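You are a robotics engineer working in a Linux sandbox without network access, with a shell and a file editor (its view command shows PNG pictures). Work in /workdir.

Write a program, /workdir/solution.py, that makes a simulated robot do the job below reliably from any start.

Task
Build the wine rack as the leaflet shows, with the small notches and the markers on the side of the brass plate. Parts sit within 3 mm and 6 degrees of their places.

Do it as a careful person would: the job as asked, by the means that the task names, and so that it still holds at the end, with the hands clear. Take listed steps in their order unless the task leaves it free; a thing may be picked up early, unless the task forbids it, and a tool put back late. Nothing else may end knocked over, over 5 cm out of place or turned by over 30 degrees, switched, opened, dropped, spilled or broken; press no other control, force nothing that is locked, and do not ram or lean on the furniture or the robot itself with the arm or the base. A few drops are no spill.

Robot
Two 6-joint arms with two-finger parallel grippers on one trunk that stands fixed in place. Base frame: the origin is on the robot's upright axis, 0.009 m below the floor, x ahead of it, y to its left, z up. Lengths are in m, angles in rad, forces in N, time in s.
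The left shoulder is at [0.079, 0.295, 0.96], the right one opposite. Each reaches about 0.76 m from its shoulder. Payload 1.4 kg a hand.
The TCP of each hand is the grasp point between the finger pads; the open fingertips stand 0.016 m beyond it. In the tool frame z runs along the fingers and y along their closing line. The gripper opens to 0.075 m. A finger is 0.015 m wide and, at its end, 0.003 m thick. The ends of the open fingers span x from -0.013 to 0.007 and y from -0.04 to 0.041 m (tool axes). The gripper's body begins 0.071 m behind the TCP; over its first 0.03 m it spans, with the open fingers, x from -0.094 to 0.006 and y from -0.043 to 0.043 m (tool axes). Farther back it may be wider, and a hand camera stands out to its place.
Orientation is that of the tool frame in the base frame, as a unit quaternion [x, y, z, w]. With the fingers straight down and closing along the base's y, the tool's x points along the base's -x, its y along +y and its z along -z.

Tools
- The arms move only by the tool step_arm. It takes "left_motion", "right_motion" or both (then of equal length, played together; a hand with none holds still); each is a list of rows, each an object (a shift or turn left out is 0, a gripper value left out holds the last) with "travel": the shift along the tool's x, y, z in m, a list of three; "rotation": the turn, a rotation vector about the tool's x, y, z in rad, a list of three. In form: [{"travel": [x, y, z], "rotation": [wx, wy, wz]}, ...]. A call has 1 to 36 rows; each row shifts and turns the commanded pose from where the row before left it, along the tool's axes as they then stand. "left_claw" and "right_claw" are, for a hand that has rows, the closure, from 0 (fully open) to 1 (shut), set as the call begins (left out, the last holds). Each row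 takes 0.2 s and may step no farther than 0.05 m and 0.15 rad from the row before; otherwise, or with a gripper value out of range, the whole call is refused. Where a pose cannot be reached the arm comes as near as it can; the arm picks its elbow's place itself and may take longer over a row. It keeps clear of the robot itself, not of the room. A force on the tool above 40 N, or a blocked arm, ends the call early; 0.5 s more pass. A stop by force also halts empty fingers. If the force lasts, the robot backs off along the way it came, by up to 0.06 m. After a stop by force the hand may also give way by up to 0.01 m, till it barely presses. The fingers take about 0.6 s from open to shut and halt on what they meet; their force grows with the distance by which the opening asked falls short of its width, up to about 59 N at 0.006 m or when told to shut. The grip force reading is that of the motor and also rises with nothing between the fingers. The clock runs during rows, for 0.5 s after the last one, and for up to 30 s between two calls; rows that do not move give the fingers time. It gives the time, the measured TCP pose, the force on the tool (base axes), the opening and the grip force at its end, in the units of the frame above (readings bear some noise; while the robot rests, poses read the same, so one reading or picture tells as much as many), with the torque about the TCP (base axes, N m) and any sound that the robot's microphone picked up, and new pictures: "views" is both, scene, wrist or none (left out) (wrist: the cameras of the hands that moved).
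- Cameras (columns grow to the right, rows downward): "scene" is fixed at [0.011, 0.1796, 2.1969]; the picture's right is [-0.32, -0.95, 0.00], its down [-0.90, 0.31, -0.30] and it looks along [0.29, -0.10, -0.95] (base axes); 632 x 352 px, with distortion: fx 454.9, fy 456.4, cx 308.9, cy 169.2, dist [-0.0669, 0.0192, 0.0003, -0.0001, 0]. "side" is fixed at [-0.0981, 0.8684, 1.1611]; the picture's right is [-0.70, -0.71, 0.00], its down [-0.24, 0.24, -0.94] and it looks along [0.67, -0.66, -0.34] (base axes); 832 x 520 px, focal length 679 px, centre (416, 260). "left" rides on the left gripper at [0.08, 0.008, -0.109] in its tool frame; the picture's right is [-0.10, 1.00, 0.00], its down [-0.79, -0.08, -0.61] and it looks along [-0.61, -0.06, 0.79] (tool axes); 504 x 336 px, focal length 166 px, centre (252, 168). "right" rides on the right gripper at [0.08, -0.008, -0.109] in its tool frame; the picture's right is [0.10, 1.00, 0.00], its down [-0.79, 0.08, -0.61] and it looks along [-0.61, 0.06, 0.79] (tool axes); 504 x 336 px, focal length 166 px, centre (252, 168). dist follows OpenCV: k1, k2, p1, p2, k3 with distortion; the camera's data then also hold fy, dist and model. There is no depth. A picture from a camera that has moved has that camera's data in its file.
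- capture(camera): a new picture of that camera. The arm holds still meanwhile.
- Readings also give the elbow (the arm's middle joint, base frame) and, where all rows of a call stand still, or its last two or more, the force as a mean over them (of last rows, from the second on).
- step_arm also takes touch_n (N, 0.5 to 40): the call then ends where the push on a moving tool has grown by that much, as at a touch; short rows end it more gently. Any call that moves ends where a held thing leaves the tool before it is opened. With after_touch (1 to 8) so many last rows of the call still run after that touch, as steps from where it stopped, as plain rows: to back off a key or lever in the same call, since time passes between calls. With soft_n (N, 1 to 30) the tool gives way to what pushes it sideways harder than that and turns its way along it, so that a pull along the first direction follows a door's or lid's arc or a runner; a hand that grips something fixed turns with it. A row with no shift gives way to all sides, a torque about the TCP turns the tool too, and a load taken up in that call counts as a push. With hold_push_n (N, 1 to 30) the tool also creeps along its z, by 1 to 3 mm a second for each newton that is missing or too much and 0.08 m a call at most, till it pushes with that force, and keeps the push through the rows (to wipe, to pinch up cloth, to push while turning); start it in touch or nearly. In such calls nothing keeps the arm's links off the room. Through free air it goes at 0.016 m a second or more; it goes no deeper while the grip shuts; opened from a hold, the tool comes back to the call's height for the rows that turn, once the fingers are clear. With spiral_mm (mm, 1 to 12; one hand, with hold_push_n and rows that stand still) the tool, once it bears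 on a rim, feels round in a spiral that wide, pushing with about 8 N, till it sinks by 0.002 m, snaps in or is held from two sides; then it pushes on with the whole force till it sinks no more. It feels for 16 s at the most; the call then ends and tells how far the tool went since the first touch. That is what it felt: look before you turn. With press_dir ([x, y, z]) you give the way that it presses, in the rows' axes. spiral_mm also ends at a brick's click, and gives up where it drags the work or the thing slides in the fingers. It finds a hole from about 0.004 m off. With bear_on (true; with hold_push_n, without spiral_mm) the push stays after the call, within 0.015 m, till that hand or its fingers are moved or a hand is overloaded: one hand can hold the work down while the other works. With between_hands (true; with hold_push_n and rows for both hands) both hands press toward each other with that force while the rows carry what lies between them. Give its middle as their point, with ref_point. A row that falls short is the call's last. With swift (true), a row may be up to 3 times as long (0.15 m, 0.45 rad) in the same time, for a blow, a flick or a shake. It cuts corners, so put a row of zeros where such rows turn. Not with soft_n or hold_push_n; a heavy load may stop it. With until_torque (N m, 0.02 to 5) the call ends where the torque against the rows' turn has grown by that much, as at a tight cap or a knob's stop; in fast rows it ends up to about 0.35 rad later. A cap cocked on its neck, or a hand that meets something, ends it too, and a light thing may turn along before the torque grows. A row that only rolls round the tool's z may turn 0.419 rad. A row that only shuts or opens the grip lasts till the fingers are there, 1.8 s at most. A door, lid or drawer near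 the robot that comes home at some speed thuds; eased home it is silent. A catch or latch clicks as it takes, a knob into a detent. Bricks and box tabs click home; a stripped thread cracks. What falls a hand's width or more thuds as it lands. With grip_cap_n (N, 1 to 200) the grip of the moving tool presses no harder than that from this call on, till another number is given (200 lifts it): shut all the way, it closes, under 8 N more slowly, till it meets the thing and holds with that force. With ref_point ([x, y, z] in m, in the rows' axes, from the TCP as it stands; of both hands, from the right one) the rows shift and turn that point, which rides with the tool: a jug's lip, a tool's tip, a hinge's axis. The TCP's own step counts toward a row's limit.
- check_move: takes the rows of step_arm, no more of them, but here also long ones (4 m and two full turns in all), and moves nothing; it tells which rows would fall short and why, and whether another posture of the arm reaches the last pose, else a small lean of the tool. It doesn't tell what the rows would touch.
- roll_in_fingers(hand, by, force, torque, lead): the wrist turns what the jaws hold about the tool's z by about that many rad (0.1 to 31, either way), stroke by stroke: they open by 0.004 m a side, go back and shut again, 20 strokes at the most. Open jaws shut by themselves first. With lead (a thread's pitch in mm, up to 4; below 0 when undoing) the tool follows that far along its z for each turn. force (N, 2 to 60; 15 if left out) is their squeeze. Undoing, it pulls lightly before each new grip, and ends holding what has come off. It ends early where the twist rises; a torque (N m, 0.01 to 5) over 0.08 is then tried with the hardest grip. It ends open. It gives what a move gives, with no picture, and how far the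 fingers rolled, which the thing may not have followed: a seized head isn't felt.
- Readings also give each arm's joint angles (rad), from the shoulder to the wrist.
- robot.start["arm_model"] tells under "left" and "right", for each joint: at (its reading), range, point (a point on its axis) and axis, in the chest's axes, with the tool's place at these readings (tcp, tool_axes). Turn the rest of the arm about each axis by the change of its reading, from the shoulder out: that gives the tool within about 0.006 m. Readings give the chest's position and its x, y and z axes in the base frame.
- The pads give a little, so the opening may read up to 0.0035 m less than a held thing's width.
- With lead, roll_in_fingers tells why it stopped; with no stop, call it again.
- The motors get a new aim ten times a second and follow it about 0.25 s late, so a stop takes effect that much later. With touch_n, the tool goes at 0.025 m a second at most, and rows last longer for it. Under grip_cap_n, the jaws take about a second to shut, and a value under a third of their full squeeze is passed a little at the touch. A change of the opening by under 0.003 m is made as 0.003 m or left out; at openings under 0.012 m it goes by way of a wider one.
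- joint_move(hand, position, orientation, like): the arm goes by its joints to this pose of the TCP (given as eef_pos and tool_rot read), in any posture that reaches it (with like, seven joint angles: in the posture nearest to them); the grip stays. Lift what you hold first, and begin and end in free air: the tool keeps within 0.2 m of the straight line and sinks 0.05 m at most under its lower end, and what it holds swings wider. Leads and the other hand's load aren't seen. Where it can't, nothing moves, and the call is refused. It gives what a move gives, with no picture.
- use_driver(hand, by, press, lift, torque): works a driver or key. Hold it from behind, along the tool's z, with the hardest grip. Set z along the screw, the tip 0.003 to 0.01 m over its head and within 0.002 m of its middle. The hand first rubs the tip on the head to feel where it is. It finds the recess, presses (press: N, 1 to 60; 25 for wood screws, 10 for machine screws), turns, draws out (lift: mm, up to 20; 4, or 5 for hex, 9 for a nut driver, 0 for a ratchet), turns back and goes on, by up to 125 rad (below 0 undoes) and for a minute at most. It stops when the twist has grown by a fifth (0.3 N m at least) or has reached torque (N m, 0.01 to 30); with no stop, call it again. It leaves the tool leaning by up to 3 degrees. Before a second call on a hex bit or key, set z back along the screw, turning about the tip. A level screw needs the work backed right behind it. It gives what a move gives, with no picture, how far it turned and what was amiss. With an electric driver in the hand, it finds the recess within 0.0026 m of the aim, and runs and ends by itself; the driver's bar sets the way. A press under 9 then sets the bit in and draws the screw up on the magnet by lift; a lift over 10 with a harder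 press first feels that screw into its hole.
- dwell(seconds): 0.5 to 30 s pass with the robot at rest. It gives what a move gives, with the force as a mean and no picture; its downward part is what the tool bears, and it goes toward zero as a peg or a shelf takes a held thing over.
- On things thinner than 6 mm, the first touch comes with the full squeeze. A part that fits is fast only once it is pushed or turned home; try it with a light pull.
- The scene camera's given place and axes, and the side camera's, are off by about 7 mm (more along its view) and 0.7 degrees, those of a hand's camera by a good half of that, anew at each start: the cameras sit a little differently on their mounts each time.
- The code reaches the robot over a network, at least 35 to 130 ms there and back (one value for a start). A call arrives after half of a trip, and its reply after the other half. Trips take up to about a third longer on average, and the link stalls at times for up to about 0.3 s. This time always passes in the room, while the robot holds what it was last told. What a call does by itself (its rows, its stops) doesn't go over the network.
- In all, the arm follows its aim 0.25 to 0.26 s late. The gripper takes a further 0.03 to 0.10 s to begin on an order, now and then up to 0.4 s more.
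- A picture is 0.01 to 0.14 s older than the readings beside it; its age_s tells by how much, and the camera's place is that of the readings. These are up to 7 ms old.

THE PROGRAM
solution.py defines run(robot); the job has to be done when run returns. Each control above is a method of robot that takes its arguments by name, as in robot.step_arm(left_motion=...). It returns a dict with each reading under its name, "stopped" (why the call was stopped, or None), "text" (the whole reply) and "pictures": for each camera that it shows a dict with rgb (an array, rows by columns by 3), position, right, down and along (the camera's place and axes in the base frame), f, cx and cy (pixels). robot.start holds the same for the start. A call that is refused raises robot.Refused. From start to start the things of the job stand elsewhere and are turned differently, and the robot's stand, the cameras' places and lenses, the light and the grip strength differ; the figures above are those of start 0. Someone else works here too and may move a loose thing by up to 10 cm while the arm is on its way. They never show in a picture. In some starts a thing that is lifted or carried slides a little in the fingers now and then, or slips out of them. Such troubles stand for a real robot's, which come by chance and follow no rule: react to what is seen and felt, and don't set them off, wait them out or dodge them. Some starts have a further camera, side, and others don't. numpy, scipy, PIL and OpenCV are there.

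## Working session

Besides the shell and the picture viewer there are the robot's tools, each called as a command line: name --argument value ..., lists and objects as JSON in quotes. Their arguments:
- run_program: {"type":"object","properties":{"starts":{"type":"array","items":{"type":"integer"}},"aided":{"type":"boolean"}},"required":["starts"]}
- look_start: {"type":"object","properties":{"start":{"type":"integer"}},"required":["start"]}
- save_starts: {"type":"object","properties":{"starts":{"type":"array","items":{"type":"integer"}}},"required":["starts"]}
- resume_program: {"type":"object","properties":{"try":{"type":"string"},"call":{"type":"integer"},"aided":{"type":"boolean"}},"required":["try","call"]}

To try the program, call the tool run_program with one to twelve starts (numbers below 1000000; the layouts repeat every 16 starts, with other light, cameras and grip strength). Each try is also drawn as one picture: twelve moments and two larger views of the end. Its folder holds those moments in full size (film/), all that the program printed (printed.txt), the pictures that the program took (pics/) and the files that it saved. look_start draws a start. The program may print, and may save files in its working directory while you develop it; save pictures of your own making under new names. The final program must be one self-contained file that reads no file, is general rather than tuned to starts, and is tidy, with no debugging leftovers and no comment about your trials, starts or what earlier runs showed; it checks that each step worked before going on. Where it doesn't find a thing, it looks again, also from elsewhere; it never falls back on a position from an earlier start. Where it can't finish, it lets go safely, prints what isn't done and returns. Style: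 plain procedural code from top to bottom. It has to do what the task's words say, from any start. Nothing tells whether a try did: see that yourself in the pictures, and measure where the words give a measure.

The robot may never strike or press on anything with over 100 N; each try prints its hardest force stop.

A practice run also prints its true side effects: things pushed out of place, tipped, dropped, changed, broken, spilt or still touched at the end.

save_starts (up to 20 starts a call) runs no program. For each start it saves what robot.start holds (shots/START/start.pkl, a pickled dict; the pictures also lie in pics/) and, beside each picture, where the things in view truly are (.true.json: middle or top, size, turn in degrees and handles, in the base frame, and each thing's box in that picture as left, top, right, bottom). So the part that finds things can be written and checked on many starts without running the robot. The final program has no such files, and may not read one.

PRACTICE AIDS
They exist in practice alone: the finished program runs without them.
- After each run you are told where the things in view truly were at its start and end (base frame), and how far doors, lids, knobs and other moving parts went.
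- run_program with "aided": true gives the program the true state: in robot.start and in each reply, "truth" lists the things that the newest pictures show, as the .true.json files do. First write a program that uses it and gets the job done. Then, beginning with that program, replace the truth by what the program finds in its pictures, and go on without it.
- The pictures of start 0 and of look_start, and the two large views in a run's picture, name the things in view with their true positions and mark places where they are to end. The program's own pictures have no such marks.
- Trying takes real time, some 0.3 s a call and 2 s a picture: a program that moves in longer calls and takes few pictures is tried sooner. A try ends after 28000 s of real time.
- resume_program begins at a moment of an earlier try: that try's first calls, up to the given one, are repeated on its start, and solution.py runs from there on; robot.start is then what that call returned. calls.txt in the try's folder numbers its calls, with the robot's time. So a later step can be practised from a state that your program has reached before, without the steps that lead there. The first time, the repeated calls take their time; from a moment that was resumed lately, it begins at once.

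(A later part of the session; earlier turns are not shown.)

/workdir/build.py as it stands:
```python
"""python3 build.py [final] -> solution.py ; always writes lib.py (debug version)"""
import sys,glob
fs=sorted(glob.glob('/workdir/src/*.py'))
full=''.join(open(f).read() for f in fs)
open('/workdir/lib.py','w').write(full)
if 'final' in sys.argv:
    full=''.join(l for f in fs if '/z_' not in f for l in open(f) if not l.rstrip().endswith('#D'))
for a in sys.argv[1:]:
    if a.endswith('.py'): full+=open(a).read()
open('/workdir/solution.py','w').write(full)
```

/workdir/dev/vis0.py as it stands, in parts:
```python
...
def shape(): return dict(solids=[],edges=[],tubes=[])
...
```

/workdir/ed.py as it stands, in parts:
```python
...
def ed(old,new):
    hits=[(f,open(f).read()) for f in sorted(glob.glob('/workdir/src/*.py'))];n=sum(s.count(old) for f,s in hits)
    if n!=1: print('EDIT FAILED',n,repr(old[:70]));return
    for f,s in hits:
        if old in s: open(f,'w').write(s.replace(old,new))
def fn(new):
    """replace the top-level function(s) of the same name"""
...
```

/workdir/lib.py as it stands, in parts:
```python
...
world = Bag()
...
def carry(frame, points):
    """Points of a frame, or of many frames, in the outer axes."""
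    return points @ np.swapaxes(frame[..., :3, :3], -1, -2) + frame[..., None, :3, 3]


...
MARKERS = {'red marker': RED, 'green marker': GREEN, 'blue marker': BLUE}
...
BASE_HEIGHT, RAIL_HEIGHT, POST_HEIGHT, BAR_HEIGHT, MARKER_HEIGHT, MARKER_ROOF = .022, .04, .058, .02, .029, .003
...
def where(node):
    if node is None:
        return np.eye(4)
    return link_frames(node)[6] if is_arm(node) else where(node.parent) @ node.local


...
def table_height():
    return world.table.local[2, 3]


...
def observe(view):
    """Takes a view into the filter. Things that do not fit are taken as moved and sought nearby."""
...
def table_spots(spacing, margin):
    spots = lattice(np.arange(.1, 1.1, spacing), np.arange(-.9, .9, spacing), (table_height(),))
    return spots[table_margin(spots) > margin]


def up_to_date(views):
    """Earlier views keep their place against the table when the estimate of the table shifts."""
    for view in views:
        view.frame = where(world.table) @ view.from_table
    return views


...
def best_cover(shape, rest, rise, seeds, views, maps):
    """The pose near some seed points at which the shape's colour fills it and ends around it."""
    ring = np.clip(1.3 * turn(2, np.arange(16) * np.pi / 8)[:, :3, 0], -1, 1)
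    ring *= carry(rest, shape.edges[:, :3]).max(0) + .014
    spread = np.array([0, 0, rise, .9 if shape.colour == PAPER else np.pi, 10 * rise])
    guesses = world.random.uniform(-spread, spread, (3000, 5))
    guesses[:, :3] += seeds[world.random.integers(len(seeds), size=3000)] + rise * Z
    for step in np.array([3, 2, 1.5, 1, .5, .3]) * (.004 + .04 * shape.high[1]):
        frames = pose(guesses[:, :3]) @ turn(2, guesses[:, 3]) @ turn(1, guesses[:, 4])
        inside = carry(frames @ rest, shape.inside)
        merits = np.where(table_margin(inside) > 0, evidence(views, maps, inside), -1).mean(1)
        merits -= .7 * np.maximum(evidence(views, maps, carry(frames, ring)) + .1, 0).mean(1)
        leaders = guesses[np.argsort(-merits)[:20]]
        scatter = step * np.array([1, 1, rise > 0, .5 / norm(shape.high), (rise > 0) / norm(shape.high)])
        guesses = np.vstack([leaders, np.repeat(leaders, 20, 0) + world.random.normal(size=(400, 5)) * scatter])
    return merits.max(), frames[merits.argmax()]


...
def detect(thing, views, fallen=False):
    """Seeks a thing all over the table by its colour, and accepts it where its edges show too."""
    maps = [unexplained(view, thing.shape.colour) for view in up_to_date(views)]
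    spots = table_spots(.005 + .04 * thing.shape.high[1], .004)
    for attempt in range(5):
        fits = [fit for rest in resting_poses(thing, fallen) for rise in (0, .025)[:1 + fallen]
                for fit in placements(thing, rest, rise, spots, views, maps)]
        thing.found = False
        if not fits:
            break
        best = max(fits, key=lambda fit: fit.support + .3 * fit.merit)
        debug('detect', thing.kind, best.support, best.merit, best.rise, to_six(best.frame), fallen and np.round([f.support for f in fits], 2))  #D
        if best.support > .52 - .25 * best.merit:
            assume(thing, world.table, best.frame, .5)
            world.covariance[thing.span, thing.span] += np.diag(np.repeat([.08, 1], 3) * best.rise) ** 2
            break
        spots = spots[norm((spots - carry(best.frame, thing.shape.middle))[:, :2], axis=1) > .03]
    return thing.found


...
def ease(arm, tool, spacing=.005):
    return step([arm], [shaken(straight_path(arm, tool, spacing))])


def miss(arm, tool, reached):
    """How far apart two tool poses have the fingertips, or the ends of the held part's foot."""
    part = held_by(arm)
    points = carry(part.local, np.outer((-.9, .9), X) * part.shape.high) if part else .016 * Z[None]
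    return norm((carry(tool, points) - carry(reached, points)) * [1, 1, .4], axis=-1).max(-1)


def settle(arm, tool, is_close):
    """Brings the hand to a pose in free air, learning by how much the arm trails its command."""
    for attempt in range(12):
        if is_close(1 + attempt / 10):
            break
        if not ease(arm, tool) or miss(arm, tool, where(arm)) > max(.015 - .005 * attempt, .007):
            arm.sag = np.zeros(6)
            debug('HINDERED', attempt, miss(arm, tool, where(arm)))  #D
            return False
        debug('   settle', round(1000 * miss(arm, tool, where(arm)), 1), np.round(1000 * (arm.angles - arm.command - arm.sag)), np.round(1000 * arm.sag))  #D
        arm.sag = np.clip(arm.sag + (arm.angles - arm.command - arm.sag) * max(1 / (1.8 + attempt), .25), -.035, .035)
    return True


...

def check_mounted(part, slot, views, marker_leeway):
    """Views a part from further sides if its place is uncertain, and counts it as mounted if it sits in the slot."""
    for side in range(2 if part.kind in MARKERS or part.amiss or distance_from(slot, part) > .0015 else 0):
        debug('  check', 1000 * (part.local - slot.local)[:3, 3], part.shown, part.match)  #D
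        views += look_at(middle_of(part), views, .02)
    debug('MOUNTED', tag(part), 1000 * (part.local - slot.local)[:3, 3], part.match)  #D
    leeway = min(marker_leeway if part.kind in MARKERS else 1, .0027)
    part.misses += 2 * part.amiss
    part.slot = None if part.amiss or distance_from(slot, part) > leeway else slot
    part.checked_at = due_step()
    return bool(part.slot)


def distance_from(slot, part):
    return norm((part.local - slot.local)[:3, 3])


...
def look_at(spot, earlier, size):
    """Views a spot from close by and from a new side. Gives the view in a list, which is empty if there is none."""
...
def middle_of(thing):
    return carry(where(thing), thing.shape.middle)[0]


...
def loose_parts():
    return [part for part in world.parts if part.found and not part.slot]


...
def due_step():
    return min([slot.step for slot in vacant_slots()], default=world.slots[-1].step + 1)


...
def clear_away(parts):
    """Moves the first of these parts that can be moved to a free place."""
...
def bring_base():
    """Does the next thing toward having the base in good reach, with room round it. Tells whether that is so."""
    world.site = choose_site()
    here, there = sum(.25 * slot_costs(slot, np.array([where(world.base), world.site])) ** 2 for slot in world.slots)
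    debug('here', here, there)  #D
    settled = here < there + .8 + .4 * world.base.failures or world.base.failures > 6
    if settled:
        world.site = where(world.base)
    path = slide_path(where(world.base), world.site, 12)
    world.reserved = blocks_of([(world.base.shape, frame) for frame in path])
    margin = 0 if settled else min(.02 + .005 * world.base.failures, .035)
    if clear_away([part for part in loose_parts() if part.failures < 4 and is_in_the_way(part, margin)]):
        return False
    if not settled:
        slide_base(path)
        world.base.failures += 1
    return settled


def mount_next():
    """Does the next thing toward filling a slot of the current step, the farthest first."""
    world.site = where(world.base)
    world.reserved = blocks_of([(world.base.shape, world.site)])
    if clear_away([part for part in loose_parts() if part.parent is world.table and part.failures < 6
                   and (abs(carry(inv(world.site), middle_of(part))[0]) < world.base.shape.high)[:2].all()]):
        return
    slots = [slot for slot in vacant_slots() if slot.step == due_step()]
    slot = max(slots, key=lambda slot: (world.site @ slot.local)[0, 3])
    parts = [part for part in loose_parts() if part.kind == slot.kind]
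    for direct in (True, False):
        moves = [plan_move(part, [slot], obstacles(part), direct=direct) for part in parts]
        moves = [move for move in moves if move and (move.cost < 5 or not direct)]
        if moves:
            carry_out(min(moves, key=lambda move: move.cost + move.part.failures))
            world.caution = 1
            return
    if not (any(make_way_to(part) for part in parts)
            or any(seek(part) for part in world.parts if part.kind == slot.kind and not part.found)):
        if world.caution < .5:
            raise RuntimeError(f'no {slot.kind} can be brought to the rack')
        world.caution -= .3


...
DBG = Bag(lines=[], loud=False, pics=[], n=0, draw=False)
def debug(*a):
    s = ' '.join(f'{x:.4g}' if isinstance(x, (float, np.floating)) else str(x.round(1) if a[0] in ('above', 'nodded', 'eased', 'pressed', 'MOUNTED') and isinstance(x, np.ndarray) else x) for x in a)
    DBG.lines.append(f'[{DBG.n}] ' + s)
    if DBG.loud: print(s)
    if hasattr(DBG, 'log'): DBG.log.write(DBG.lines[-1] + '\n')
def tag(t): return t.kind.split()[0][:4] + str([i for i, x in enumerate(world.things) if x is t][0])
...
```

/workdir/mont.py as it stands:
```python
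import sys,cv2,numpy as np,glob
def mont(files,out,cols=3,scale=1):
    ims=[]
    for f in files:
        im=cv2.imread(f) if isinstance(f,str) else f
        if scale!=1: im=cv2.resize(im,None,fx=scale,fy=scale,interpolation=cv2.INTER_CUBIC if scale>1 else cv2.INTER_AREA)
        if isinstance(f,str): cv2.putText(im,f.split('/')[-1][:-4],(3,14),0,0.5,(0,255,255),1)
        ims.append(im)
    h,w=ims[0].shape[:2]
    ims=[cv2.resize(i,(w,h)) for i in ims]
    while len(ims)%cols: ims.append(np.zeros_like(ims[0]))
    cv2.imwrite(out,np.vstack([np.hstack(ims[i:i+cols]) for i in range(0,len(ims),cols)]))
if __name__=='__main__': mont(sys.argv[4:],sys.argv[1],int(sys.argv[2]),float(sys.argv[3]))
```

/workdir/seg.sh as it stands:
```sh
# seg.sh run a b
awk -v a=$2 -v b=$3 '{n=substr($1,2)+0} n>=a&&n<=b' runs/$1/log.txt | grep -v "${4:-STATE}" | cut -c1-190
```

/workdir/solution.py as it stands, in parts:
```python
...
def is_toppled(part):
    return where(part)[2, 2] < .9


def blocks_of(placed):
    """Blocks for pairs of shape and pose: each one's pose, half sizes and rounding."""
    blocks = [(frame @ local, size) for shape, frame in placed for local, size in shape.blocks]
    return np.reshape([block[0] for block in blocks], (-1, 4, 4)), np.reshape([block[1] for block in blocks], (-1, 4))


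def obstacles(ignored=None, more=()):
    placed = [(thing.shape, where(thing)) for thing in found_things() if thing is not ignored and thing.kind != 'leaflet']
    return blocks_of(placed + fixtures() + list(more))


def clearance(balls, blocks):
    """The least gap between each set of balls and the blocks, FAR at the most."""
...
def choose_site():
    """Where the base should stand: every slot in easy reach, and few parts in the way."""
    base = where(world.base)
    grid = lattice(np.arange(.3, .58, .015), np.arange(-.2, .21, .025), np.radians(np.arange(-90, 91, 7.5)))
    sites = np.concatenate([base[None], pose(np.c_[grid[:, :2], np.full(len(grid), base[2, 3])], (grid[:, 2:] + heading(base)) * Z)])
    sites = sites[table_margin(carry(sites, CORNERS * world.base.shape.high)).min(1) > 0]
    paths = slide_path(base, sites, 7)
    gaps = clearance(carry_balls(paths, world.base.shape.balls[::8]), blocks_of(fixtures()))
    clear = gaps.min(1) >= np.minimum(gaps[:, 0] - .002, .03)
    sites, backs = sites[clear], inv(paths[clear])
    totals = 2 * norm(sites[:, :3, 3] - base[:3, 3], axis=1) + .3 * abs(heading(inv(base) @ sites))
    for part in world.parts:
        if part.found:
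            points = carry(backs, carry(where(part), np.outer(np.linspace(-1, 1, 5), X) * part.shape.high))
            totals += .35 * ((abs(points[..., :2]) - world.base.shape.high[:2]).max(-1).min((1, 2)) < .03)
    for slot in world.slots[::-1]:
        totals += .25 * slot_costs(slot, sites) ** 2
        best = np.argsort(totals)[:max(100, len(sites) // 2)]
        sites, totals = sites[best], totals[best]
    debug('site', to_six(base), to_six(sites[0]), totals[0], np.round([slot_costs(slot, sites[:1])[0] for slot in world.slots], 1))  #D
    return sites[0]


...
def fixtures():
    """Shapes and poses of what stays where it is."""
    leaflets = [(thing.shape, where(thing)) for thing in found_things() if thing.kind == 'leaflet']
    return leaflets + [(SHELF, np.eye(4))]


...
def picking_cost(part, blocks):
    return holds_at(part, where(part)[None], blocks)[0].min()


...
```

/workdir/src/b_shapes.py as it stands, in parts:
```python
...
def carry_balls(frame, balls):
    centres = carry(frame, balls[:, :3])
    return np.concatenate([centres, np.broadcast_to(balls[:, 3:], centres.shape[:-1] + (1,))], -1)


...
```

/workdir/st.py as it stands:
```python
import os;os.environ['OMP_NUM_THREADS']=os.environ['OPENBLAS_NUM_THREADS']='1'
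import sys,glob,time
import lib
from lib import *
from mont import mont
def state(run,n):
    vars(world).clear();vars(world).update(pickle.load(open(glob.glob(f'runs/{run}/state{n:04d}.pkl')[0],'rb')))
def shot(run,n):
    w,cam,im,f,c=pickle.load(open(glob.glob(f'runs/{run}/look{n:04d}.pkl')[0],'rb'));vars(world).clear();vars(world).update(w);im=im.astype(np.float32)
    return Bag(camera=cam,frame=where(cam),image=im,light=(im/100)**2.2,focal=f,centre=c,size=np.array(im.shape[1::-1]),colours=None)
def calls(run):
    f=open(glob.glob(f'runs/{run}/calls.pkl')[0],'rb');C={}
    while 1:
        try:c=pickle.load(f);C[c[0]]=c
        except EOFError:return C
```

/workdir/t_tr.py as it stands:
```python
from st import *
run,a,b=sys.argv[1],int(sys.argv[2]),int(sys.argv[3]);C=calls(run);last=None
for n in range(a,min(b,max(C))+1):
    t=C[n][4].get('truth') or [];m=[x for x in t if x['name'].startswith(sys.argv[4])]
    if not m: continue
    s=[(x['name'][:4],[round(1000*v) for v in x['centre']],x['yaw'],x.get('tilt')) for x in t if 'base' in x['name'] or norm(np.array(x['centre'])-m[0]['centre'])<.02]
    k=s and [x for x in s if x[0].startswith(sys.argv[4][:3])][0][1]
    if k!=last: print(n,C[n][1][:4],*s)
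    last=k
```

```bash
cd /workdir && cat > e1.py <<'EOF'
from ed import *
ed("""        if not ease(arm, tool) or miss(arm, tool, where(arm)) > max(.015 - .005 * attempt, .007):""",
"""        if not ease(arm, tool) or norm((tool - where(arm))[:3, 3] * [1, 1, .4]) > max(.015 - .005 * attempt, .007):""")
fn('''def check_mounted(part, slot, views, marker_leeway):
    """Views a part from further sides if its place is uncertain, and counts it as mounted if it sits in the slot."""
    wanted = 2 if part.kind in MARKERS or part.amiss or distance_from(slot, part) > .0015 else 0
    for side in range(4):
        if side < wanted or part.amiss:
            debug('  check', 1000 * (part.local - slot.local)[:3, 3], part.shown, part.match)  #D
            views += look_at(middle_of(part), views, .02)
    debug('MOUNTED', tag(part), 1000 * (part.local - slot.local)[:3, 3], part.match)  #D
    leeway = min(marker_leeway if part.kind in MARKERS else 1, .0027)
    part.misses += 2 * part.amiss
    part.slot = None if part.amiss or distance_from(slot, part) > leeway else slot
    part.checked_at = due_step()
    return bool(part.slot)
''')
ed("""        guesses = np.vstack([leaders, np.repeat(leaders, 20, 0) + world.random.normal(size=(400, 5)) * scatter])
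""","""        guesses = np.vstack([leaders, np.repeat(leaders, 20, 0) + world.random.normal(size=(400, 5)) * scatter])
        guesses[:, 2] = np.clip(guesses[:, 2], table_height(), seeds[:, 2].max() + 2 * rise)
""")
ed("""    spots = table_spots(.005 + .04 * thing.shape.high[1], .004)
    for attempt in range(5):""","""    spots = table_spots(.005 + .04 * thing.shape.high[1], .004)
    spots[:, 2] += BASE_HEIGHT * (fallen and is_over_base(spots))
    for attempt in range(5):""")
ed("""def up_to_date(views):""","""def is_over_base(points):
    return (abs(carry(inv(where(world.base)), points)) < world.base.shape.high)[:, :2].all(1)


def up_to_date(views):""")
ed("""    if clear_away([part for part in loose_parts() if part.parent is world.table and part.failures < 6
                   and (abs(carry(inv(world.site), middle_of(part))[0]) < world.base.shape.high)[:2].all()]):
""","""    if clear_away([part for part in loose_parts()
                   if part.parent is world.table and part.failures < 6 and is_over_base(middle_of(part))[0]]):
""")
EOF
python3 e1.py; python3 build.py; sh seg.sh 020_start35 85 125 "settle\|doubt" | cut -c1-170 | head -40; cat t_fall.py | head -30
```

```text
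[86] THROWN post13 [ 0.493 -0.068  0.852]
[86] DROPPED post13
[86] FAILED post13
[86] STATE real 255s cpu 36s
[86] SEEK post13 False
[89] detect post 0.5341 0.5112 0 [ 0.551 -0.07   0.74   0.365  2.027  2.027] [ 0.3   0.18  0.53  0.43 -0.12 -0.12]
[92] detect post 0.4057 0.5334 0.025 [ 0.574 -0.017  0.763  1.467 -0.745  0.061] [0.32 0.25 0.45 0.41 0.41 0.26]
[96] detect post 0.3165 0.41 0.025 [ 0.558 -0.071  0.759 -0.607 -1.94  -2.173] [0.26 0.15 0.2  0.22 0.32 0.21]
[96] detect post 0.392 0.2537 0 [ 0.942 -0.19   0.729  0.     0.    -1.229] [0.39 0.18 0.21 0.12 0.22 0.23]
[96] detect post 0.4387 0.1804 0 [ 0.626 -0.045  0.741  1.212 -1.205 -1.205] [0.34 0.16 0.22 0.44 0.22 0.24]
[96] detect post 0.3447 0.2466 0 [ 0.926 -0.188  0.729  0.     0.    -1.144] [0.34 0.11 0.2  0.23 0.2  0.25]
[96] detect post 0.1979 0.4939 0.025 [ 0.253 -0.117  0.807 -0.478  1.768  1.905] [0.22 0.1  0.23 0.22 0.2  0.2 ]
[99] detect post 0.1785 0.5185 0.025 [ 0.262 -0.103  0.822 -0.016 -0.153  0.119] [ 0.2   0.18  0.19  0.23 -0.02  0.03]
[99] detect post 0.2048 0.2601 0 [ 0.562 -0.036  0.729  0.     0.     2.76 ] [ 0.2   0.12  0.22  0.21 -0.01  0.05]
[99] detect post 0.3838 0.2394 0 [ 0.942 -0.19   0.729  0.     0.     1.476] [0.38 0.18 0.21 0.25 0.06 0.04]
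[99] detect post 0.3944 0.257 0 [ 0.943 -0.19   0.729  0.     0.    -1.246] [ 0.39  0.1   0.24  0.1   0.05 -0.  ]
[99] detect post 0.3953 0.2555 0 [ 0.942 -0.19   0.729  0.     0.     1.117] [0.4  0.14 0.18 0.16 0.03 0.01]
[104] detect post 0.3366 0.1466 0 [ 0.548 -0.07   0.741  0.499  1.939  1.939] [0.19 0.15 0.34 0.33 0.02 0.05]
[104] detect post 0.2128 0.4956 0.025 [ 0.262 -0.102  0.82   0.011 -0.197 -0.319] [ 0.21 -0.02  0.04]
[104] detect post 0.3689 0.1006 0 [ 0.388 -0.249  0.729  0.     0.     1.253] [ 0.37  0.17 -0.02  0.04]
[104] detect post 0.1557 0.5328 0.025 [ 0.25   0.009  0.803 -0.301  0.217  3.064] [0.2  0.16 0.08 0.04]
[104] detect post 0.1715 0.4949 0.025 [ 0.26  -0.113  0.815  0.007 -0.382 -1.674] [0.2  0.17 0.   0.04]
[107] detect post 0.2884 0.1079 0 [ 0.58  -0.02   0.741  1.535 -0.392 -0.392] [0.2  0.08 0.29 0.29 0.02 0.05]
[107] detect post 0.2649 0.1121 0 [ 0.58  -0.098  0.741  0.108 -2.171 -2.171] [0.2  0.12 0.15 0.26 0.05 0.03]
[107] detect post 0.1037 0.5361 0.025 [ 0.26  -0.108  0.818 -0.022  0.118  0.112] [ 0.2   0.1  -0.03  0.04]
[107] detect post 0.1544 0.4835 0.025 [ 0.261 -0.101  0.819  0.07  -0.119 -0.243] [0.19 0.15 0.02 0.04]
[107] detect post 0.1991 0.1861 0 [ 0.562 -0.039  0.729  0.     0.     2.794] [0.2  0.   0.05 0.04]
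[110] detect post 0.13 0.5274 0.025 [ 0.26  -0.113  0.82  -0.353 -0.335 -2.883] [ 0.22  0.13  0.03 -0.01]
[110] detect post 0.2195 0.1533 0 [ 0.561 -0.041  0.729  0.     0.     2.729] [ 0.22 -0.   -0.01  0.04]
[110] detect post 0.08712 0.5026 0.025 [ 0.245 -0.109  0.827 -0.401 -0.078 -2.691] [0.09 0.01 0.06]
[110] detect post 0.1231 0.5358 0.025 [ 0.248  0.004  0.799 -0.147 -0.24  -0.882] [0.12 0.08 0.05]
[110] detect post 0.04599 0.5207 0.025 [ 0.26  -0.1    0.817  0.003  0.131 -0.335] [ 0.05 -0.01 -0.  ]
[114] detect post 0.1576 0.5678 0.025 [ 0.25   0.009  0.803 -0.126 -0.256 -0.263] [ 0.23  0.16  0.03 -0.  ]
[114] detect post 0.2282 0.124 0 [ 0.562 -0.038  0.729  0.     0.     2.729] [ 0.23  0.07 -0.01  0.04]
[114] detect post 0.3183 0.1068 0 [ 0.427  0.488  0.729 -0.    -0.    -1.602] [0.32 0.01 0.01 0.05]
[114] detect post 0.08115 0.5196 0.025 [ 0.25  -0.099  0.823  0.449 -0.213  2.974] [ 0.08 -0.02  0.04]
[114] detect post 0.06486 0.5426 0.025 [ 0.251 -0.127  0.802 -0.202  2.166  2.102] [0.01 0.06 0.  ]
[117] detect post 0.1871 0.5126 0.025 [ 0.267 -0.093  0.84   1.372  0.071 -0.036] [0.25 0.05 0.19 0.17]
[117] detect post 0.2407 0.101 0 [ 0.562 -0.038  0.729  0.     0.     2.776] [ 0.24  0.08  0.1  -0.02]
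[117] detect post 0.05687 0.5126 0.025 [ 0.26  -0.165  0.826 -0.246 -2.166 -2.149] [0.02 0.03 0.06]
from st import *
rng=np.random.default_rng(1)
for kind in ('post','neck rail','red marker'):
  for ri in range(1,4 if 'marker' in kind else 2):
    out=[]
    for i in range(8):
        run='019_start%d'%[32,33,35,36,37,38,40,41][i];n=sorted(int(f[-8:-4]) for f in glob.glob(f'runs/{run}/state*'))[0];state(run,n);world.caution=1
        world.reserved=blocks_of([(world.base.shape,world.site)])
        p=[t for t in world.parts if t.kind==kind][0];rest=resting_poses(p,True)[ri]
        f=free_places(p,rest,500);f=f[rng.integers(len(f))];assume(p,world.table,f,.5);s=[]
        for k in range(5):
            slot=vacant_slots(kind)[0];m=plan_move(p,[slot],rack_before(slot,world.site))
            if not m: s.append('X');break
            s.append(round(m.cost))
            if m.slot: break
            assume(p,world.table,where(world.table)@m.goal,.5)
        out.append((round(min(norm(f[:2,3]-a.shoulder[:2,3]) for a in world.arms),2).item(),s))
    print(kind,ri,out,flush=True)
```

```bash
cd /workdir && cat > t_seek.py <<'EOF'
from st import *
import re
DBG.loud=True
def seekviews(run,ns):
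    views=[]
    for n in ns:
        v=shot(run,n);DBG.loud=False;observe(v);DBG.loud=True;views.append(v)
    return views
if __name__=='__main__':
  for d in sorted(glob.glob('runs/020_start*')):
    run=d[5:];L=open(d+'/log.txt').read();C=calls(run)
    for m in re.finditer(r'\[(\d+)\] SEEK \D+(\d+) False.*?\[(\d+)\] SOUGHT (.*?)\n',L,re.S):
        a,i,b=int(m[1]),int(m[2]),int(m[3]);ns=[n for n in sorted(int(f[-8:-4]) for f in glob.glob(d+'/look*.pkl')) if a<n<=b][:3]
        views=seekviews(run,ns);t=world.things[i];t.found=False;DBG.loud=False;DBG.lines=[]
        ok=detect(t,views,True);print(run,a,b,m[4],'->',ok,DBG.lines[-1][:100] if DBG.lines else '')
EOF
python3 t_seek.py
```

```text
020_start32 56 65 neck3 True [ 0.634 -0.286  0.757  0.352  2.035  2.035] -> True [0] detect neck rail 0.7566 0.7953 0 [ 0.634 -0.286  0.757  0.353  2.035  2.035] [0.26 0.1  0.76 0.1
020_start32 127 136 post14 True [ 0.551 -0.369  0.759  1.06   1.417  1.417] -> True [0] detect post 0.7136 0.6704 0 [ 0.551 -0.369  0.759  1.059  1.417  1.417] [0.14 0.12 0.71 0.33 0.0
020_start32 178 187 red18 True [0.422 0.194 0.774 0.792 3.04  0.   ] -> True [0] detect red marker 0.6508 0.6177 0 [0.422 0.194 0.774 0.792 3.04  0.   ] [0.4  0.58 0.28 0.44 0.5
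020_start33 56 68 post14 True [0.534 0.108 0.78  0.305 1.671 1.113] -> True [0] detect post 0.5382 0.4797 0.025 [0.535 0.108 0.781 0.379 1.668 1.187] [0.24 0.14 0.49 0.36 0.54 
020_start33 154 163 bott4 True [ 0.58   0.497  0.746 -0.    -0.    -2.103] -> True [0] detect bottle rail 0.732 0.6921 0 [ 0.58   0.497  0.746 -0.    -0.    -2.103] [0.73 0.61 0.47 0.
020_start33 182 191 gree19 True [0.663 0.166 0.761 1.012 1.475 1.475] -> True [0] detect green marker 0.6167 0.6113 0.025 [ 0.691  0.178  0.762  1.386 -0.899 -0.866] [0.41 0.37 0
020_start35 55 64 neck2 True [ 0.468 -0.405  0.729  0.     0.     0.65 ] -> True [0] detect neck rail 0.7416 0.7878 0 [ 0.468 -0.405  0.729  0.     0.     0.65 ] [0.74 0.63 0.2  0.1
020_start35 86 122 post13 False [ 0.248 -0.145  0.827  0.054  2.052  1.927] -> True [0] detect post 0.697 0.3873 0 [ 0.546 -0.068  0.763  0.368  2.026  2.026] [0.39 0.24 0.7  0.27 0.22
020_start35 167 198 gree19 False [ 0.304 -0.458  0.821  0.815 -0.801  0.81 ] -> False 
020_start37 55 64 post12 True [ 0.311 -0.425  0.744  0.322 -2.054 -2.054] -> True [0] detect post 0.6556 0.6707 0 [ 0.311 -0.425  0.744  0.327 -2.051 -2.051] [0.1  0.05 0.66 0.34 0.5
020_start37 130 139 gree19 True [0.354 0.465 0.761 0.432 3.112 0.   ] -> True [0] detect green marker 0.6284 0.4672 0 [0.354 0.465 0.761 0.432 3.112 0.   ] [0.52 0.35 0.2  0.17 0
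020_start41 57 69 post13 True [ 0.419  0.235  0.751  1.185 -1.246 -1.246] -> True [0] detect post 0.4972 0.3635 0 [ 0.417  0.235  0.751  1.175 -1.261 -1.261] [ 0.42 -0.1   0.5   0.41
020_start41 134 143 red18 True [ 0.509  0.336  0.756 -2.216  0.011  2.216] -> True [0] detect red marker 0.6429 0.2824 0 [ 0.509  0.335  0.756 -2.178  0.093  2.178] [0.41 0.44 0.38 0.
020_start41 256 265 neck2 True [ 0.476 -0.522  0.74  -0.    -0.    -3.039] -> True [0] detect neck rail 0.6308 0.8009 0 [ 0.476 -0.522  0.74   0.     0.     0.103] [0.63 0.48 0.27 0.3
020_start47 55 64 neck2 True [ 0.56  -0.253  0.749 -0.    -0.    -2.286] -> True [0] detect neck rail 0.7886 0.7808 0 [ 0.559 -0.252  0.749 -0.    -0.    -2.299] [0.79 0.65 0.27 0.2
020_start47 84 97 post10 True [0.355 0.596 0.762 1.571 0.015 0.015] -> True [0] detect post 0.7979 0.4871 0 [ 0.356  0.538  0.762  0.031 -2.207 -2.207] [0.35 0.18 0.8  0.56 0.2
020_start47 163 172 red18 True [0.344 0.497 0.779 2.964 1.04  0.   ] -> True [0] detect red marker 0.7851 0.5709 0 [ 0.344  0.497  0.779  1.032 -2.967 -0.   ] [0.43 0.64 0.42 0.
```

```bash
cd /workdir && python3 t_tr.py 020_start35 160 200 green | tail -4; sh seg.sh 020_start35 160 200 "settle\|doubt" | cut -c1-150 | head -20;  python3 t_tr.py 020_start33 180 215 green | tail -4; sh seg.sh 020_start33 180 215 "settle\|doubt" | cut -c1-150 | head -20; sh seg.sh 020_start47 84 100 "settle\|doubt" | cut -c1-150
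```

```text
161 step ('wine', [521, 21, 749], -84.0, 0) ('gree', [302, -470, 806], -118.0, 3)
164 step ('wine', [521, 21, 749], -84.0, 0) ('gree', [300, -474, 803], -150.0, 66)
165 step ('wine', [521, 21, 749], -84.0, 0) ('gree', [200, -692, 17], -88.0, 116)
166 step ('wine', [521, 21, 749], -84.0, 0) ('gree', [188, -680, 5], -129.0, 180)
[163]    held gree19 s17 m0.78 t0.44 [ 3.  -0.1 22.1] [-0.21  -0.003 -0.978]
[165] SOUND ['heard: thud, thud']
[167] THROWN gree19 [ 0.302 -0.47   0.804]
[167] DROPPED gree19
[167] FAILED gree19
[167] STATE real 493s cpu 69s
[167] SEEK gree19 False
[198] SOUGHT gree19 False [ 0.304 -0.458  0.821  0.815 -0.801  0.81 ]
[198] STATE real 556s cpu 76s
[198] site [ 0.518  0.024  0.73   0.004 -0.005 -1.454] [ 0.39  -0.     0.73   0.     0.    -1.061] 2.207 [0.7 0.8 0.7 0.5 0.5 0.5 0.7 0.3 0.5 0.7 0.6 
[198] here inf 1.83
[198] SLIDE [(0, 12, 21), (2, 12, 22)]
210 step ('wine', [581, 66, 762], -76.0, 0) ('gree', [279, 511, 819], 35.0, 91)
213 step ('wine', [581, 66, 762], -76.0, 0) ('gree', [272, 512, 767], 36.0, 97)
214 step ('wine', [581, 66, 762], -76.0, 0) ('gree', [277, 515, 769], 36.0, 97)
215 step ('wine', [581, 66, 762], -76.0, 0) ('gree', [277, 514, 762], 35.0, 96)
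[182] THROWN gree19 [0.63  0.162 0.851]
[182] DROPPED gree19
[182] FAILED gree19
[182] STATE real 524s cpu 70s
[182] SEEK gree19 False
[185] detect green marker 0.6356 0.6834 0 [0.691 0.183 0.775 1.681 2.654 0.   ] [0.52 0.41 0.39 0.46 0.46 0.48 0.59 0.49 0.47 0.4  0.4  0.31 0.48 0.64
[188] detect green marker 0.5349 0.5784 0 [ 0.693  0.179  0.761  1.396 -0.855 -0.855] [0.44 0.44 0.37 0.35 0.5  0.53 0.38 0.53 0.41 0.36 0.41 0.42 0.5
[191] detect green marker 0.6089 0.6158 0 [0.663 0.166 0.761 1.012 1.475 1.475] [0.41 0.37 0.3  0.28 0.61 0.37 0.5  0.39 0.32 0.25 0.3  0.27 0.36 0.5 
[191] SOUGHT gree19 True [0.663 0.166 0.761 1.012 1.475 1.475]
[191] STATE real 546s cpu 74s
[191] site [ 0.58   0.064  0.746  0.001 -0.002 -1.326] [ 0.39   0.1    0.746  0.     0.    -1.326] 3.855 [0.8 0.8 0.7 0.5 0.5 0.6 0.7 0.5 0.5 0.7 0.5 
[191] here inf 2.769
[191] MOVE gree19 left table 31.21 [0.288 0.498 0.761]
[204] grip gree19 0.0351
[205] STOPPED None ['left hand out of reach, approached as far as the arm can: row 21 (row 21: the arm is stretched; short by 0.009 m and 0.035 rad)']
[207]    held gree19 s8 m0.82 t0.00 [20.4  0.2 -0.3] [-0.73  -0.004  0.683]
[212] SLIPPED gree19 [ 2.734  0.549 98.875] 0.8473 0.594
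[212]    held gree19 s10 m0.89 t0.65 [23.1  0.2 -2.6] [-0.666 -0.005  0.746]
[215] down 0.555
[84] THROWN post10 [0.323 0.52  0.849]
[84] DROPPED post10
[84] FAILED post10
[84] STATE real 237s cpu 33s
[84] SEEK post10 False
[87] detect post 0.4262 0.5032 0 [ 0.327 -0.158  0.762  1.147  1.302  1.302] [0.33 0.24 0.41 0.43 0.38 0.27]
[90] detect post 0.2871 0.2441 0 [0.346 0.398 0.75  0.    0.    1.595] [0.29 0.02 0.2  0.19 0.07 0.08]
[90] detect post 0.4004 0.2643 0 [ 0.478  0.421  0.762  1.257 -1.132 -1.132] [0.34 0.03 0.37 0.4  0.07 0.07]
[90] detect post 0.3313 0.2738 0 [0.324 0.372 0.762 1.36  0.936 0.936] [0.31 0.01 0.33 0.33 0.05 0.  ]
[90] detect post 0.624 0.2491 0 [ 0.356  0.598  0.762  1.571 -0.009 -0.009] [0.33 0.01 0.62 0.58 0.07 0.07]
[94] detect post 0.7979 0.4871 0 [ 0.356  0.538  0.762  0.031 -2.207 -2.207] [0.35 0.19 0.8  0.56 0.18 0.17]
[97] detect post 0.7072 0.4825 0 [0.355 0.596 0.762 1.571 0.015 0.015] [0.31 0.2  0.71 0.46 0.32 0.26]
[97] SOUGHT post10 True [0.355 0.596 0.762 1.571 0.015 0.015]
[97] STATE real 266s cpu 37s
[97] site [ 0.484  0.151  0.75   0.002 -0.002 -1.45 ] [ 0.315  0.05   0.75   0.     0.    -1.45 ] 3.138 [0.7 0.7 0.7 0.5 0.5 0.5 0.6 0.4 0.4 0.7 0.6 0
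[97] here inf 1.694
[97] MOVE neck4 right table 5.154 [ 0.59 -0.34  0.75]
```

```bash
cd /workdir && cat > e1.py <<'EOF'
from ed import *
ed("""    gaps = clearance(carry_balls(paths, world.base.shape.balls[::8]), blocks_of(fixtures()))
""","""    stranded = [(part.shape, where(part)) for part in loose_parts()
                if is_toppled(part) and np.isinf(picking_cost(part, obstacles(part)))]
    gaps = clearance(carry_balls(paths, world.base.shape.balls[::8]), blocks_of(fixtures() + stranded))
""")
EOF
python3 e1.py; echo '{"turns":80}' > cfg.json; python3 build.py final; python3 - <<'EOF'
import ast,re
s=open('/workdir/solution.py').read();t=ast.parse(s)
print(len(s.splitlines()),max(map(len,s.splitlines())))
names=[n.name for n in t.body if isinstance(n,ast.FunctionDef)]+[x.id for n in t.body if isinstance(n,ast.Assign) for g in n.targets for x in ast.walk(g) if isinstance(x,ast.Name)]
print([n for n in names if len(re.findall(r'\b'+n+r'\b',s))<2])
print(re.findall(r'.*(?:DBG|debug|traceback|tag\().*',s))
EOF
python3 -m pyflakes solution.py; cat src/a_core.py src/b_shapes.py
```

```text
2095 133
['run']
[]
"""Builds the wine rack.

The program finds the parts by fitting their outlines to the pictures, and learns the errors of
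the arms from the same fits. It slides the base to where both arms reach every peg, then mounts
the parts in the leaflet's order, looking before and after each grasp and each insertion.
Poses are 4 x 4 matrices; small motions are six numbers, a shift and then a rotation vector.
"""
from types import SimpleNamespace as Bag

import cv2
import numpy as np
from numpy.linalg import inv, norm
from scipy.linalg import block_diag
from scipy.spatial.transform import Rotation

world = Bag()

# ---------------------------------------------------------------- poses

X, Y, Z = np.eye(3)


def unit(v):
    return v / (norm(v, axis=-1, keepdims=True) + 1e-12)


def pose(shift=(0, 0, 0), rotation=(0, 0, 0)):
    shift, rotation = np.broadcast_arrays(np.asarray(shift, float), np.asarray(rotation, float))
    result = np.zeros(shift.shape[:-1] + (4, 4))
    matrices = Rotation.from_rotvec(rotation.reshape(-1, 3).copy()).as_matrix()
    result[..., :3, :3] = matrices.reshape(shift.shape + (3,))
    result[..., :3, 3] = shift
    result[..., 3, 3] = 1
    return result


def turn(axis, angle):
    """Poses turned about the axis with that number."""
    i, j = (axis + 1) % 3, (axis + 2) % 3
    result = np.zeros(np.shape(angle) + (4, 4))
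    result[..., axis, axis] = result[..., 3, 3] = 1
    result[..., i, i] = result[..., j, j] = np.cos(angle)
    result[..., j, i] = np.sin(angle)
    result[..., i, j] = -result[..., j, i]
    return result


def from_six(six):
    return pose(six[..., :3], six[..., 3:])


def to_six(frame):
    return np.concatenate([frame[..., :3, 3], Rotation.from_matrix(frame[..., :3, :3]).as_rotvec()], -1)


def carry(frame, points):
    """Points of a frame, or of many frames, in the outer axes."""
    return points @ np.swapaxes(frame[..., :3, :3], -1, -2) + frame[..., None, :3, 3]


def raised(frame, height):
    return pose(np.multiply.outer(height, Z)) @ frame


def heading(frame):
    return np.arctan2(frame[..., 1, 0], frame[..., 0, 0])


def blend(first, last, shares):
    return first @ from_six(np.outer(shares, to_six(inv(first) @ last)))


def adjoint(frame):
    """Turns a small motion in a frame's own axes into one about the outer origin."""
    result = np.kron(np.eye(2), frame[:3, :3])
    result[:3, 3:] = np.cross(frame[:3, 3], frame[:3, :3].T).T
    return result


def lattice(*axes):
    return np.stack(np.meshgrid(*axes, indexing='ij'), -1).reshape(-1, len(axes)).astype(float)


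# ---------------------------------------------------------------- the arms' kinematics

LINKS = pose([[0, 0, 0], [.02, 0, 0], [0, 0, .264], [.245, 0, .06], [0, 0, -.074], [0, 0, 0]])
AXES = (2, 1, 1, 1, 0, 2)
TOOL = pose([-.044, 0, -.1663], np.pi * Y)
LOWEST = np.array([-2.5, -1.5, -1.28, -3.08, -1.5, -2.03])
HIGHEST = np.array([2.5, 2., 1.45, -.06, 1.5, 2.03])
MASSES = ((1, 1.47, (0, 0, .13)), (2, .98, (.12, 0, .055)), (3, .47, (.05, 0, -.06)),
          (4, .4, (0, 0, -.003)), (5, .7, (-.003, 0, -.08)))
FRICTION_BAND = np.array([.006, .018, .014, .009, .011, .009])
TREMOR = np.array([.0185, .054, -.042, .034, .038, -.036])
STIFFNESS = np.array([80, 80, 80, 10, 10, 10.])
FULL_OPENING = .075


def chain(root, angles):
    """The frames of the six links and of the tool."""
    frames = [root]
    for joint, axis in enumerate(AXES):
        frames.append(frames[-1] @ LINKS[joint] @ turn(axis, angles[..., joint]))
    return frames[1:] + [frames[-1] @ TOOL]


def jacobian(frames, point):
    axes = np.array([frame[:3, axis] for frame, axis in zip(frames, AXES)])
    levers = point - np.array([frame[:3, 3] for frame in frames[:6]])
    return np.vstack([np.cross(axes, levers).T, axes.T])


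def angles_for(root, tool):
    """Joint angles for tool poses, and by how much the arm stays short of full stretch."""
    wrist = inv(root) @ tool @ inv(TOOL)
    swing = np.arctan2(wrist[..., 1, 3], wrist[..., 0, 3])
    wrist = turn(2, -swing) @ wrist
    pitch = np.arctan2(wrist[..., 0, 2], wrist[..., 2, 2])
    bend = -np.arcsin(np.clip(wrist[..., 1, 2], -1, 1))
    roll = np.arctan2(wrist[..., 1, 0], wrist[..., 1, 1])
    out = wrist[..., 0, 3] - LINKS[1, 0, 3] - LINKS[4, 2, 3] * np.sin(pitch)
    up = wrist[..., 2, 3] - LINKS[4, 2, 3] * np.cos(pitch)
    upper, fore, span = norm(LINKS[2, :3, 3]), norm(LINKS[3, :3, 3]), np.hypot(out, up)
    fold = np.arccos(np.clip((span ** 2 - upper ** 2 - fore ** 2) / (2 * upper * fore), -1, 1))
    shoulder = np.arctan2(out, up) - np.arctan2(fore * np.sin(fold), upper + fore * np.cos(fold))
    elbow = fold - np.arctan2(LINKS[3, 0, 3], LINKS[3, 2, 3])
    return np.stack([swing, shoulder, elbow, pitch - shoulder - elbow, bend, roll], -1), upper + fore - span


def weight_torques(angles):
    frames = chain(np.eye(4), angles)
    torques = np.zeros(6)
    for link, mass, middle in MASSES:
        torques[:link + 1] -= 9.8 * mass * jacobian(frames, carry(frames[link], np.array(middle))[0])[2, :link + 1]
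    return torques


def motor_angles(arm, reply):
    """The motors' angles that agree best with the joint, tool and elbow readings."""
    read = np.array(reply[arm.name + '_joint angles'])[[0, 1, 3, 4, 5, 6]]
    angles = (read - np.pi / 2 * np.array([0, 0, 1, 1, 1, 0])) * [-arm.side, 1, 1, 1, arm.side, arm.side]
    frames = chain(arm.shoulder, angles)
    tip, elbow = frames[6][:3, 3], frames[2][:3, 3]
    twist = Rotation.from_quat(reply[arm.name + '_tool_rot']) * Rotation.from_matrix(frames[6][:3, :3].T)
    slopes = np.vstack([np.eye(6), jacobian(frames, tip), jacobian(frames, elbow)[:3] * [1, 1, 0, 0, 0, 0]])
    gaps = np.r_[np.zeros(6), reply[arm.name + '_eef_pos'] - tip, twist.as_rotvec(), reply[arm.name + '_elbow'] - elbow]
    noise = np.repeat([6e-4, 6e-4, 1.5e-4, 1e-3, 2e-4], 3)
    return angles + np.linalg.lstsq(slopes / noise[:, None], gaps / noise, rcond=None)[0]


def posture(arm, bearing, reach, height, tilt, bend=0, roll=0):
    """Joint angles for a tool pose given about the shoulder, in degrees, mirrored for the right arm."""
    bearing, bend, roll = arm.side * np.radians([bearing, bend, roll])
    tool = (turn(2, bearing) @ pose([reach, 0, height]) @ turn(1, -np.radians(tilt))
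            @ turn(0, bend) @ turn(2, roll) @ turn(1, np.pi))
    return angles_for(np.eye(4), tool)[0]


# ---------------------------------------------------------------- shapes of the things and of the robot

OTHER, TABLE, OAK, DOWEL, WALNUT, BLACK, RED, GREEN, BLUE, PAPER = range(10)
MARKERS = {'red marker': RED, 'green marker': GREEN, 'blue marker': BLUE}
RAILS = {'neck rail': (.0167, .012), 'bottle rail': (.04, .02)}
PEG_X, PEG_Y, PEG_RADIUS, PEG_HEIGHT = .108, .08, .006, .014
BASE_HEIGHT, RAIL_HEIGHT, POST_HEIGHT, BAR_HEIGHT, MARKER_HEIGHT, MARKER_ROOF = .022, .04, .058, .02, .029, .003
EDGE_STEP = .003
CORNERS = lattice((-1, 1), (-1, 1), (0,))
BOX_FACES = np.vstack([np.eye(3), -np.eye(3)])


def new_shape():
    """Convex solids hide things, edges and tubes are matched to pictures, blocks are kept clear of."""
    return Bag(solids=[], edges=[], tubes=[], blocks=[])


def add_edge(shape, start, end, face, other_face, colour, step):
    count = max(1, round(norm(end - start) / step))
    for share in (np.arange(count) + .5) / count:
        shape.edges.append(np.r_[start + share * (end - start), (end - start) / count, face, other_face, colour])


def add_prism(shape, profile, half_width, colour, step=EDGE_STEP):
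    """A body with a flat foot, from its anticlockwise profile in x and z."""
    points = np.insert(np.array(profile, float), 1, 0, axis=1)
    following = np.roll(points, -1, 0)
    faces = np.cross(Y, unit(following - points))
    for start, end, face, last_face in zip(points, following, faces, np.roll(faces, 1, 0)):
        for side in (-Y, Y):
            add_edge(shape, start + half_width * side, end + half_width * side, face, side, colour, step)
        if face @ last_face < .85:
            add_edge(shape, start - half_width * Y, start + half_width * Y, face, last_face, colour, step)
        if face[2] > .01:
            limits = np.array([start[0], -end[0], half_width, half_width, 0, face @ start])
            shape.solids.append((np.array([X, -X, Y, -Y, -Z, face]), limits, colour))


def add_beam(shape, length, width, height, colour, top=()):
    foot = .0009
    add_prism(shape, [(-length / 2, foot), (length / 2, foot), (length / 2, height), *top, (-length / 2, height)],
              width / 2, colour)
    shape.blocks.append((pose(height / 2 * Z), (length / 2, width / 2, height / 2, 0)))


def add_tube(shape, foot, height, radius, chamfer, colour):
    count = 16 if chamfer else 24
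    out = turn(2, np.arange(count) * 2 * np.pi / count)[:, :3, 0]
    up, slope, rim = np.tile(Z, (count, 1)), unit(out + Z), foot + (height - chamfer) * Z
    rings = [(foot, radius, out, -up), (rim, radius, out, slope if chamfer else up)]
    if chamfer:
        rings.append((foot + height * Z, radius - chamfer, slope, up))
    for middle, size, face, other_face in rings:
        along = np.cross(Z, out) * 2 * np.pi * size / count
        shape.edges += list(np.c_[middle + size * out, along, face, other_face, np.full(count, colour)])
    limits = np.r_[out @ foot + radius * np.cos(np.pi / count), slope @ rim + radius / 2 ** .5, foot[2] + height, -foot[2]]
    shape.solids.append((np.vstack([out, slope, Z, -Z]), limits, colour))
    for level in np.arange(EDGE_STEP / 2, height - chamfer, EDGE_STEP):
        shape.tubes.append(np.r_[foot + level * Z, radius, colour])
    shape.blocks.append((pose(foot + height / 2 * Z), (0, 0, height / 2, radius)))


def make_shape(kind):
    shape, pegs = new_shape(), []
    if kind == 'base':
        add_beam(shape, .2587, .1987, BASE_HEIGHT - .0006, WALNUT)
        pegs = CORNERS * [PEG_X, PEG_Y, 0] + BASE_HEIGHT * Z
    elif kind in RAILS:
        radius, depth = RAILS[kind]
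        arc = np.linspace(1, -1, 11) * np.arccos(1 - depth / radius)
        notches = [(middle + radius * np.sin(angle), RAIL_HEIGHT - depth + radius * (1 - np.cos(angle)))
                   for middle in (.046, -.046) for angle in arc]
        add_beam(shape, .24, .024, RAIL_HEIGHT, OAK, notches)
        pegs = lattice((-PEG_X, PEG_X), (0,), (RAIL_HEIGHT,))
    elif kind == 'post':
        add_tube(shape, 0 * Z, POST_HEIGHT, .0119, 0, BLACK)
        pegs = [POST_HEIGHT * Z]
    elif kind == 'top bar':
        add_beam(shape, .184, .024, BAR_HEIGHT, WALNUT)
    elif kind in MARKERS:
        add_beam(shape, .0356, .0305, MARKER_HEIGHT, MARKERS[kind])
        shape.edges = [edge for edge in shape.edges if edge[2] > .001 or edge[4] == 0]
        walls = [(.0152, -.0122, 0), (-.0122, .0152, 0), (.0152, .0152, MARKER_ROOF - MARKER_HEIGHT)]
        shape.solids = [(BOX_FACES, np.array([.0178, left, MARKER_HEIGHT, .0178, right, foot]), MARKERS[kind])
                        for left, right, foot in walls]
    else:
        add_prism(shape, [(-.077, .003), (.077, .26), (.074, .265)], .206, PAPER, .015)
        shape.blocks = [(pose(.133 * Z, .535 * Y), (.003, .21, .156, 0)), (pose(), (.09, .21, .003, 0))]
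    for peg in pegs:
        add_tube(shape, peg, PEG_HEIGHT, PEG_RADIUS, .0013, DOWEL)
    shape.edges, shape.tubes = np.array(shape.edges), np.reshape(shape.tubes, (-1, 5))
    shape.low, shape.high = shape.edges[:, :3].min(0) * [1, 1, 0], shape.edges[:, :3].max(0)
    shape.middle, shape.colour = (shape.low + shape.high) / 2, shape.solids[0][2]
    points = world.random.uniform(shape.low, shape.high, (400, 3))
    within = [(points @ faces.T < limits).all(1) for faces, limits, colour in shape.solids if colour == shape.colour]
    shape.inside = points[np.any(within, 0)][:60]
    if kind == 'leaflet':
        shape.inside = shape.middle + .94 * (shape.edges[::3, :3] - shape.middle)
    shape.balls = np.vstack([shape.edges[::4, :4] * [1, 1, 1, 0], shape.tubes[4:-4:4, :4]])
    return shape


def strut(start, end, radius, count):
    return np.c_[np.linspace(start, end, count), np.broadcast_to(radius, count)]


FINGER = [np.vstack([strut((.003, .0015, .0145), (.0015, .005, -.012), np.linspace(.002, .005, 5), 5),
                     strut((-.008, .0015, .0145), (-.03, .005, -.012), np.linspace(.002, .005, 5), 5),
                     strut((-.001, .008, -.023), (-.005, .0115, -.05), np.linspace(.008, .012, 3), 3),
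                     strut((-.04, .008, -.023), (-.058, .0115, -.05), np.linspace(.008, .012, 3), 3),
                     strut((-.01, .004, -.005), (-.03, .0115, -.05), np.linspace(.004, .012, 4), 4)]),
          strut((-.005, .0115, -.062), (-.083, .0115, -.064), .013, 4)]
HAND = [lattice(np.linspace(-.08, -.006, 4), np.linspace(-.033, .033, 4), (-.076,), (.016,)),
        strut((-.044, 0, -.11), (-.044, 0, -.19), .033, 3),
        np.vstack([strut((0, 0, -.125), (.06, 0, -.125), .008, 4), (.089, 0, -.121, .024)])]
LIMBS = [(1, strut((0, 0, 0), (0, 0, .264), .05, 4)), (2, strut((.03, 0, .055), (.245, 0, .06), .04, 5)),
         (3, strut((.065, 0, -.074), (.03, 0, -.02), .04, 2))]
SHELF = Bag(blocks=[(pose([0, 0, .778]), (.165, .45, .1, 0))])
TRUNK = [strut((-.02, -.08, 1.52), (-.02, .08, 1.52), .11, 3), strut((-.05, 0, .87), (-.05, 0, 1.5), .05, 5),
         lattice((-.155, 0, .1, .155), np.linspace(-.44, .44, 9), (.8, .866), (.012,))]


def hand_balls(opening):
    """Balls, as centre and radius in the tool's axes, for each convex piece of the hand."""
    return [(piece + [0, opening / 2, 0, 0]) * [1, side, 1, 1] for side in (1, -1) for piece in FINGER] + HAND


def carry_balls(frame, balls):
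    centres = carry(frame, balls[:, :3])
    return np.concatenate([centres, np.broadcast_to(balls[:, 3:], centres.shape[:-1] + (1,))], -1)


def arm_balls(frames, opening):
    return ([carry_balls(frames[link], piece) for link, piece in LIMBS]
            + [carry_balls(frames[6], piece) for piece in hand_balls(opening)])
python3.13: No module named pyflakes
```

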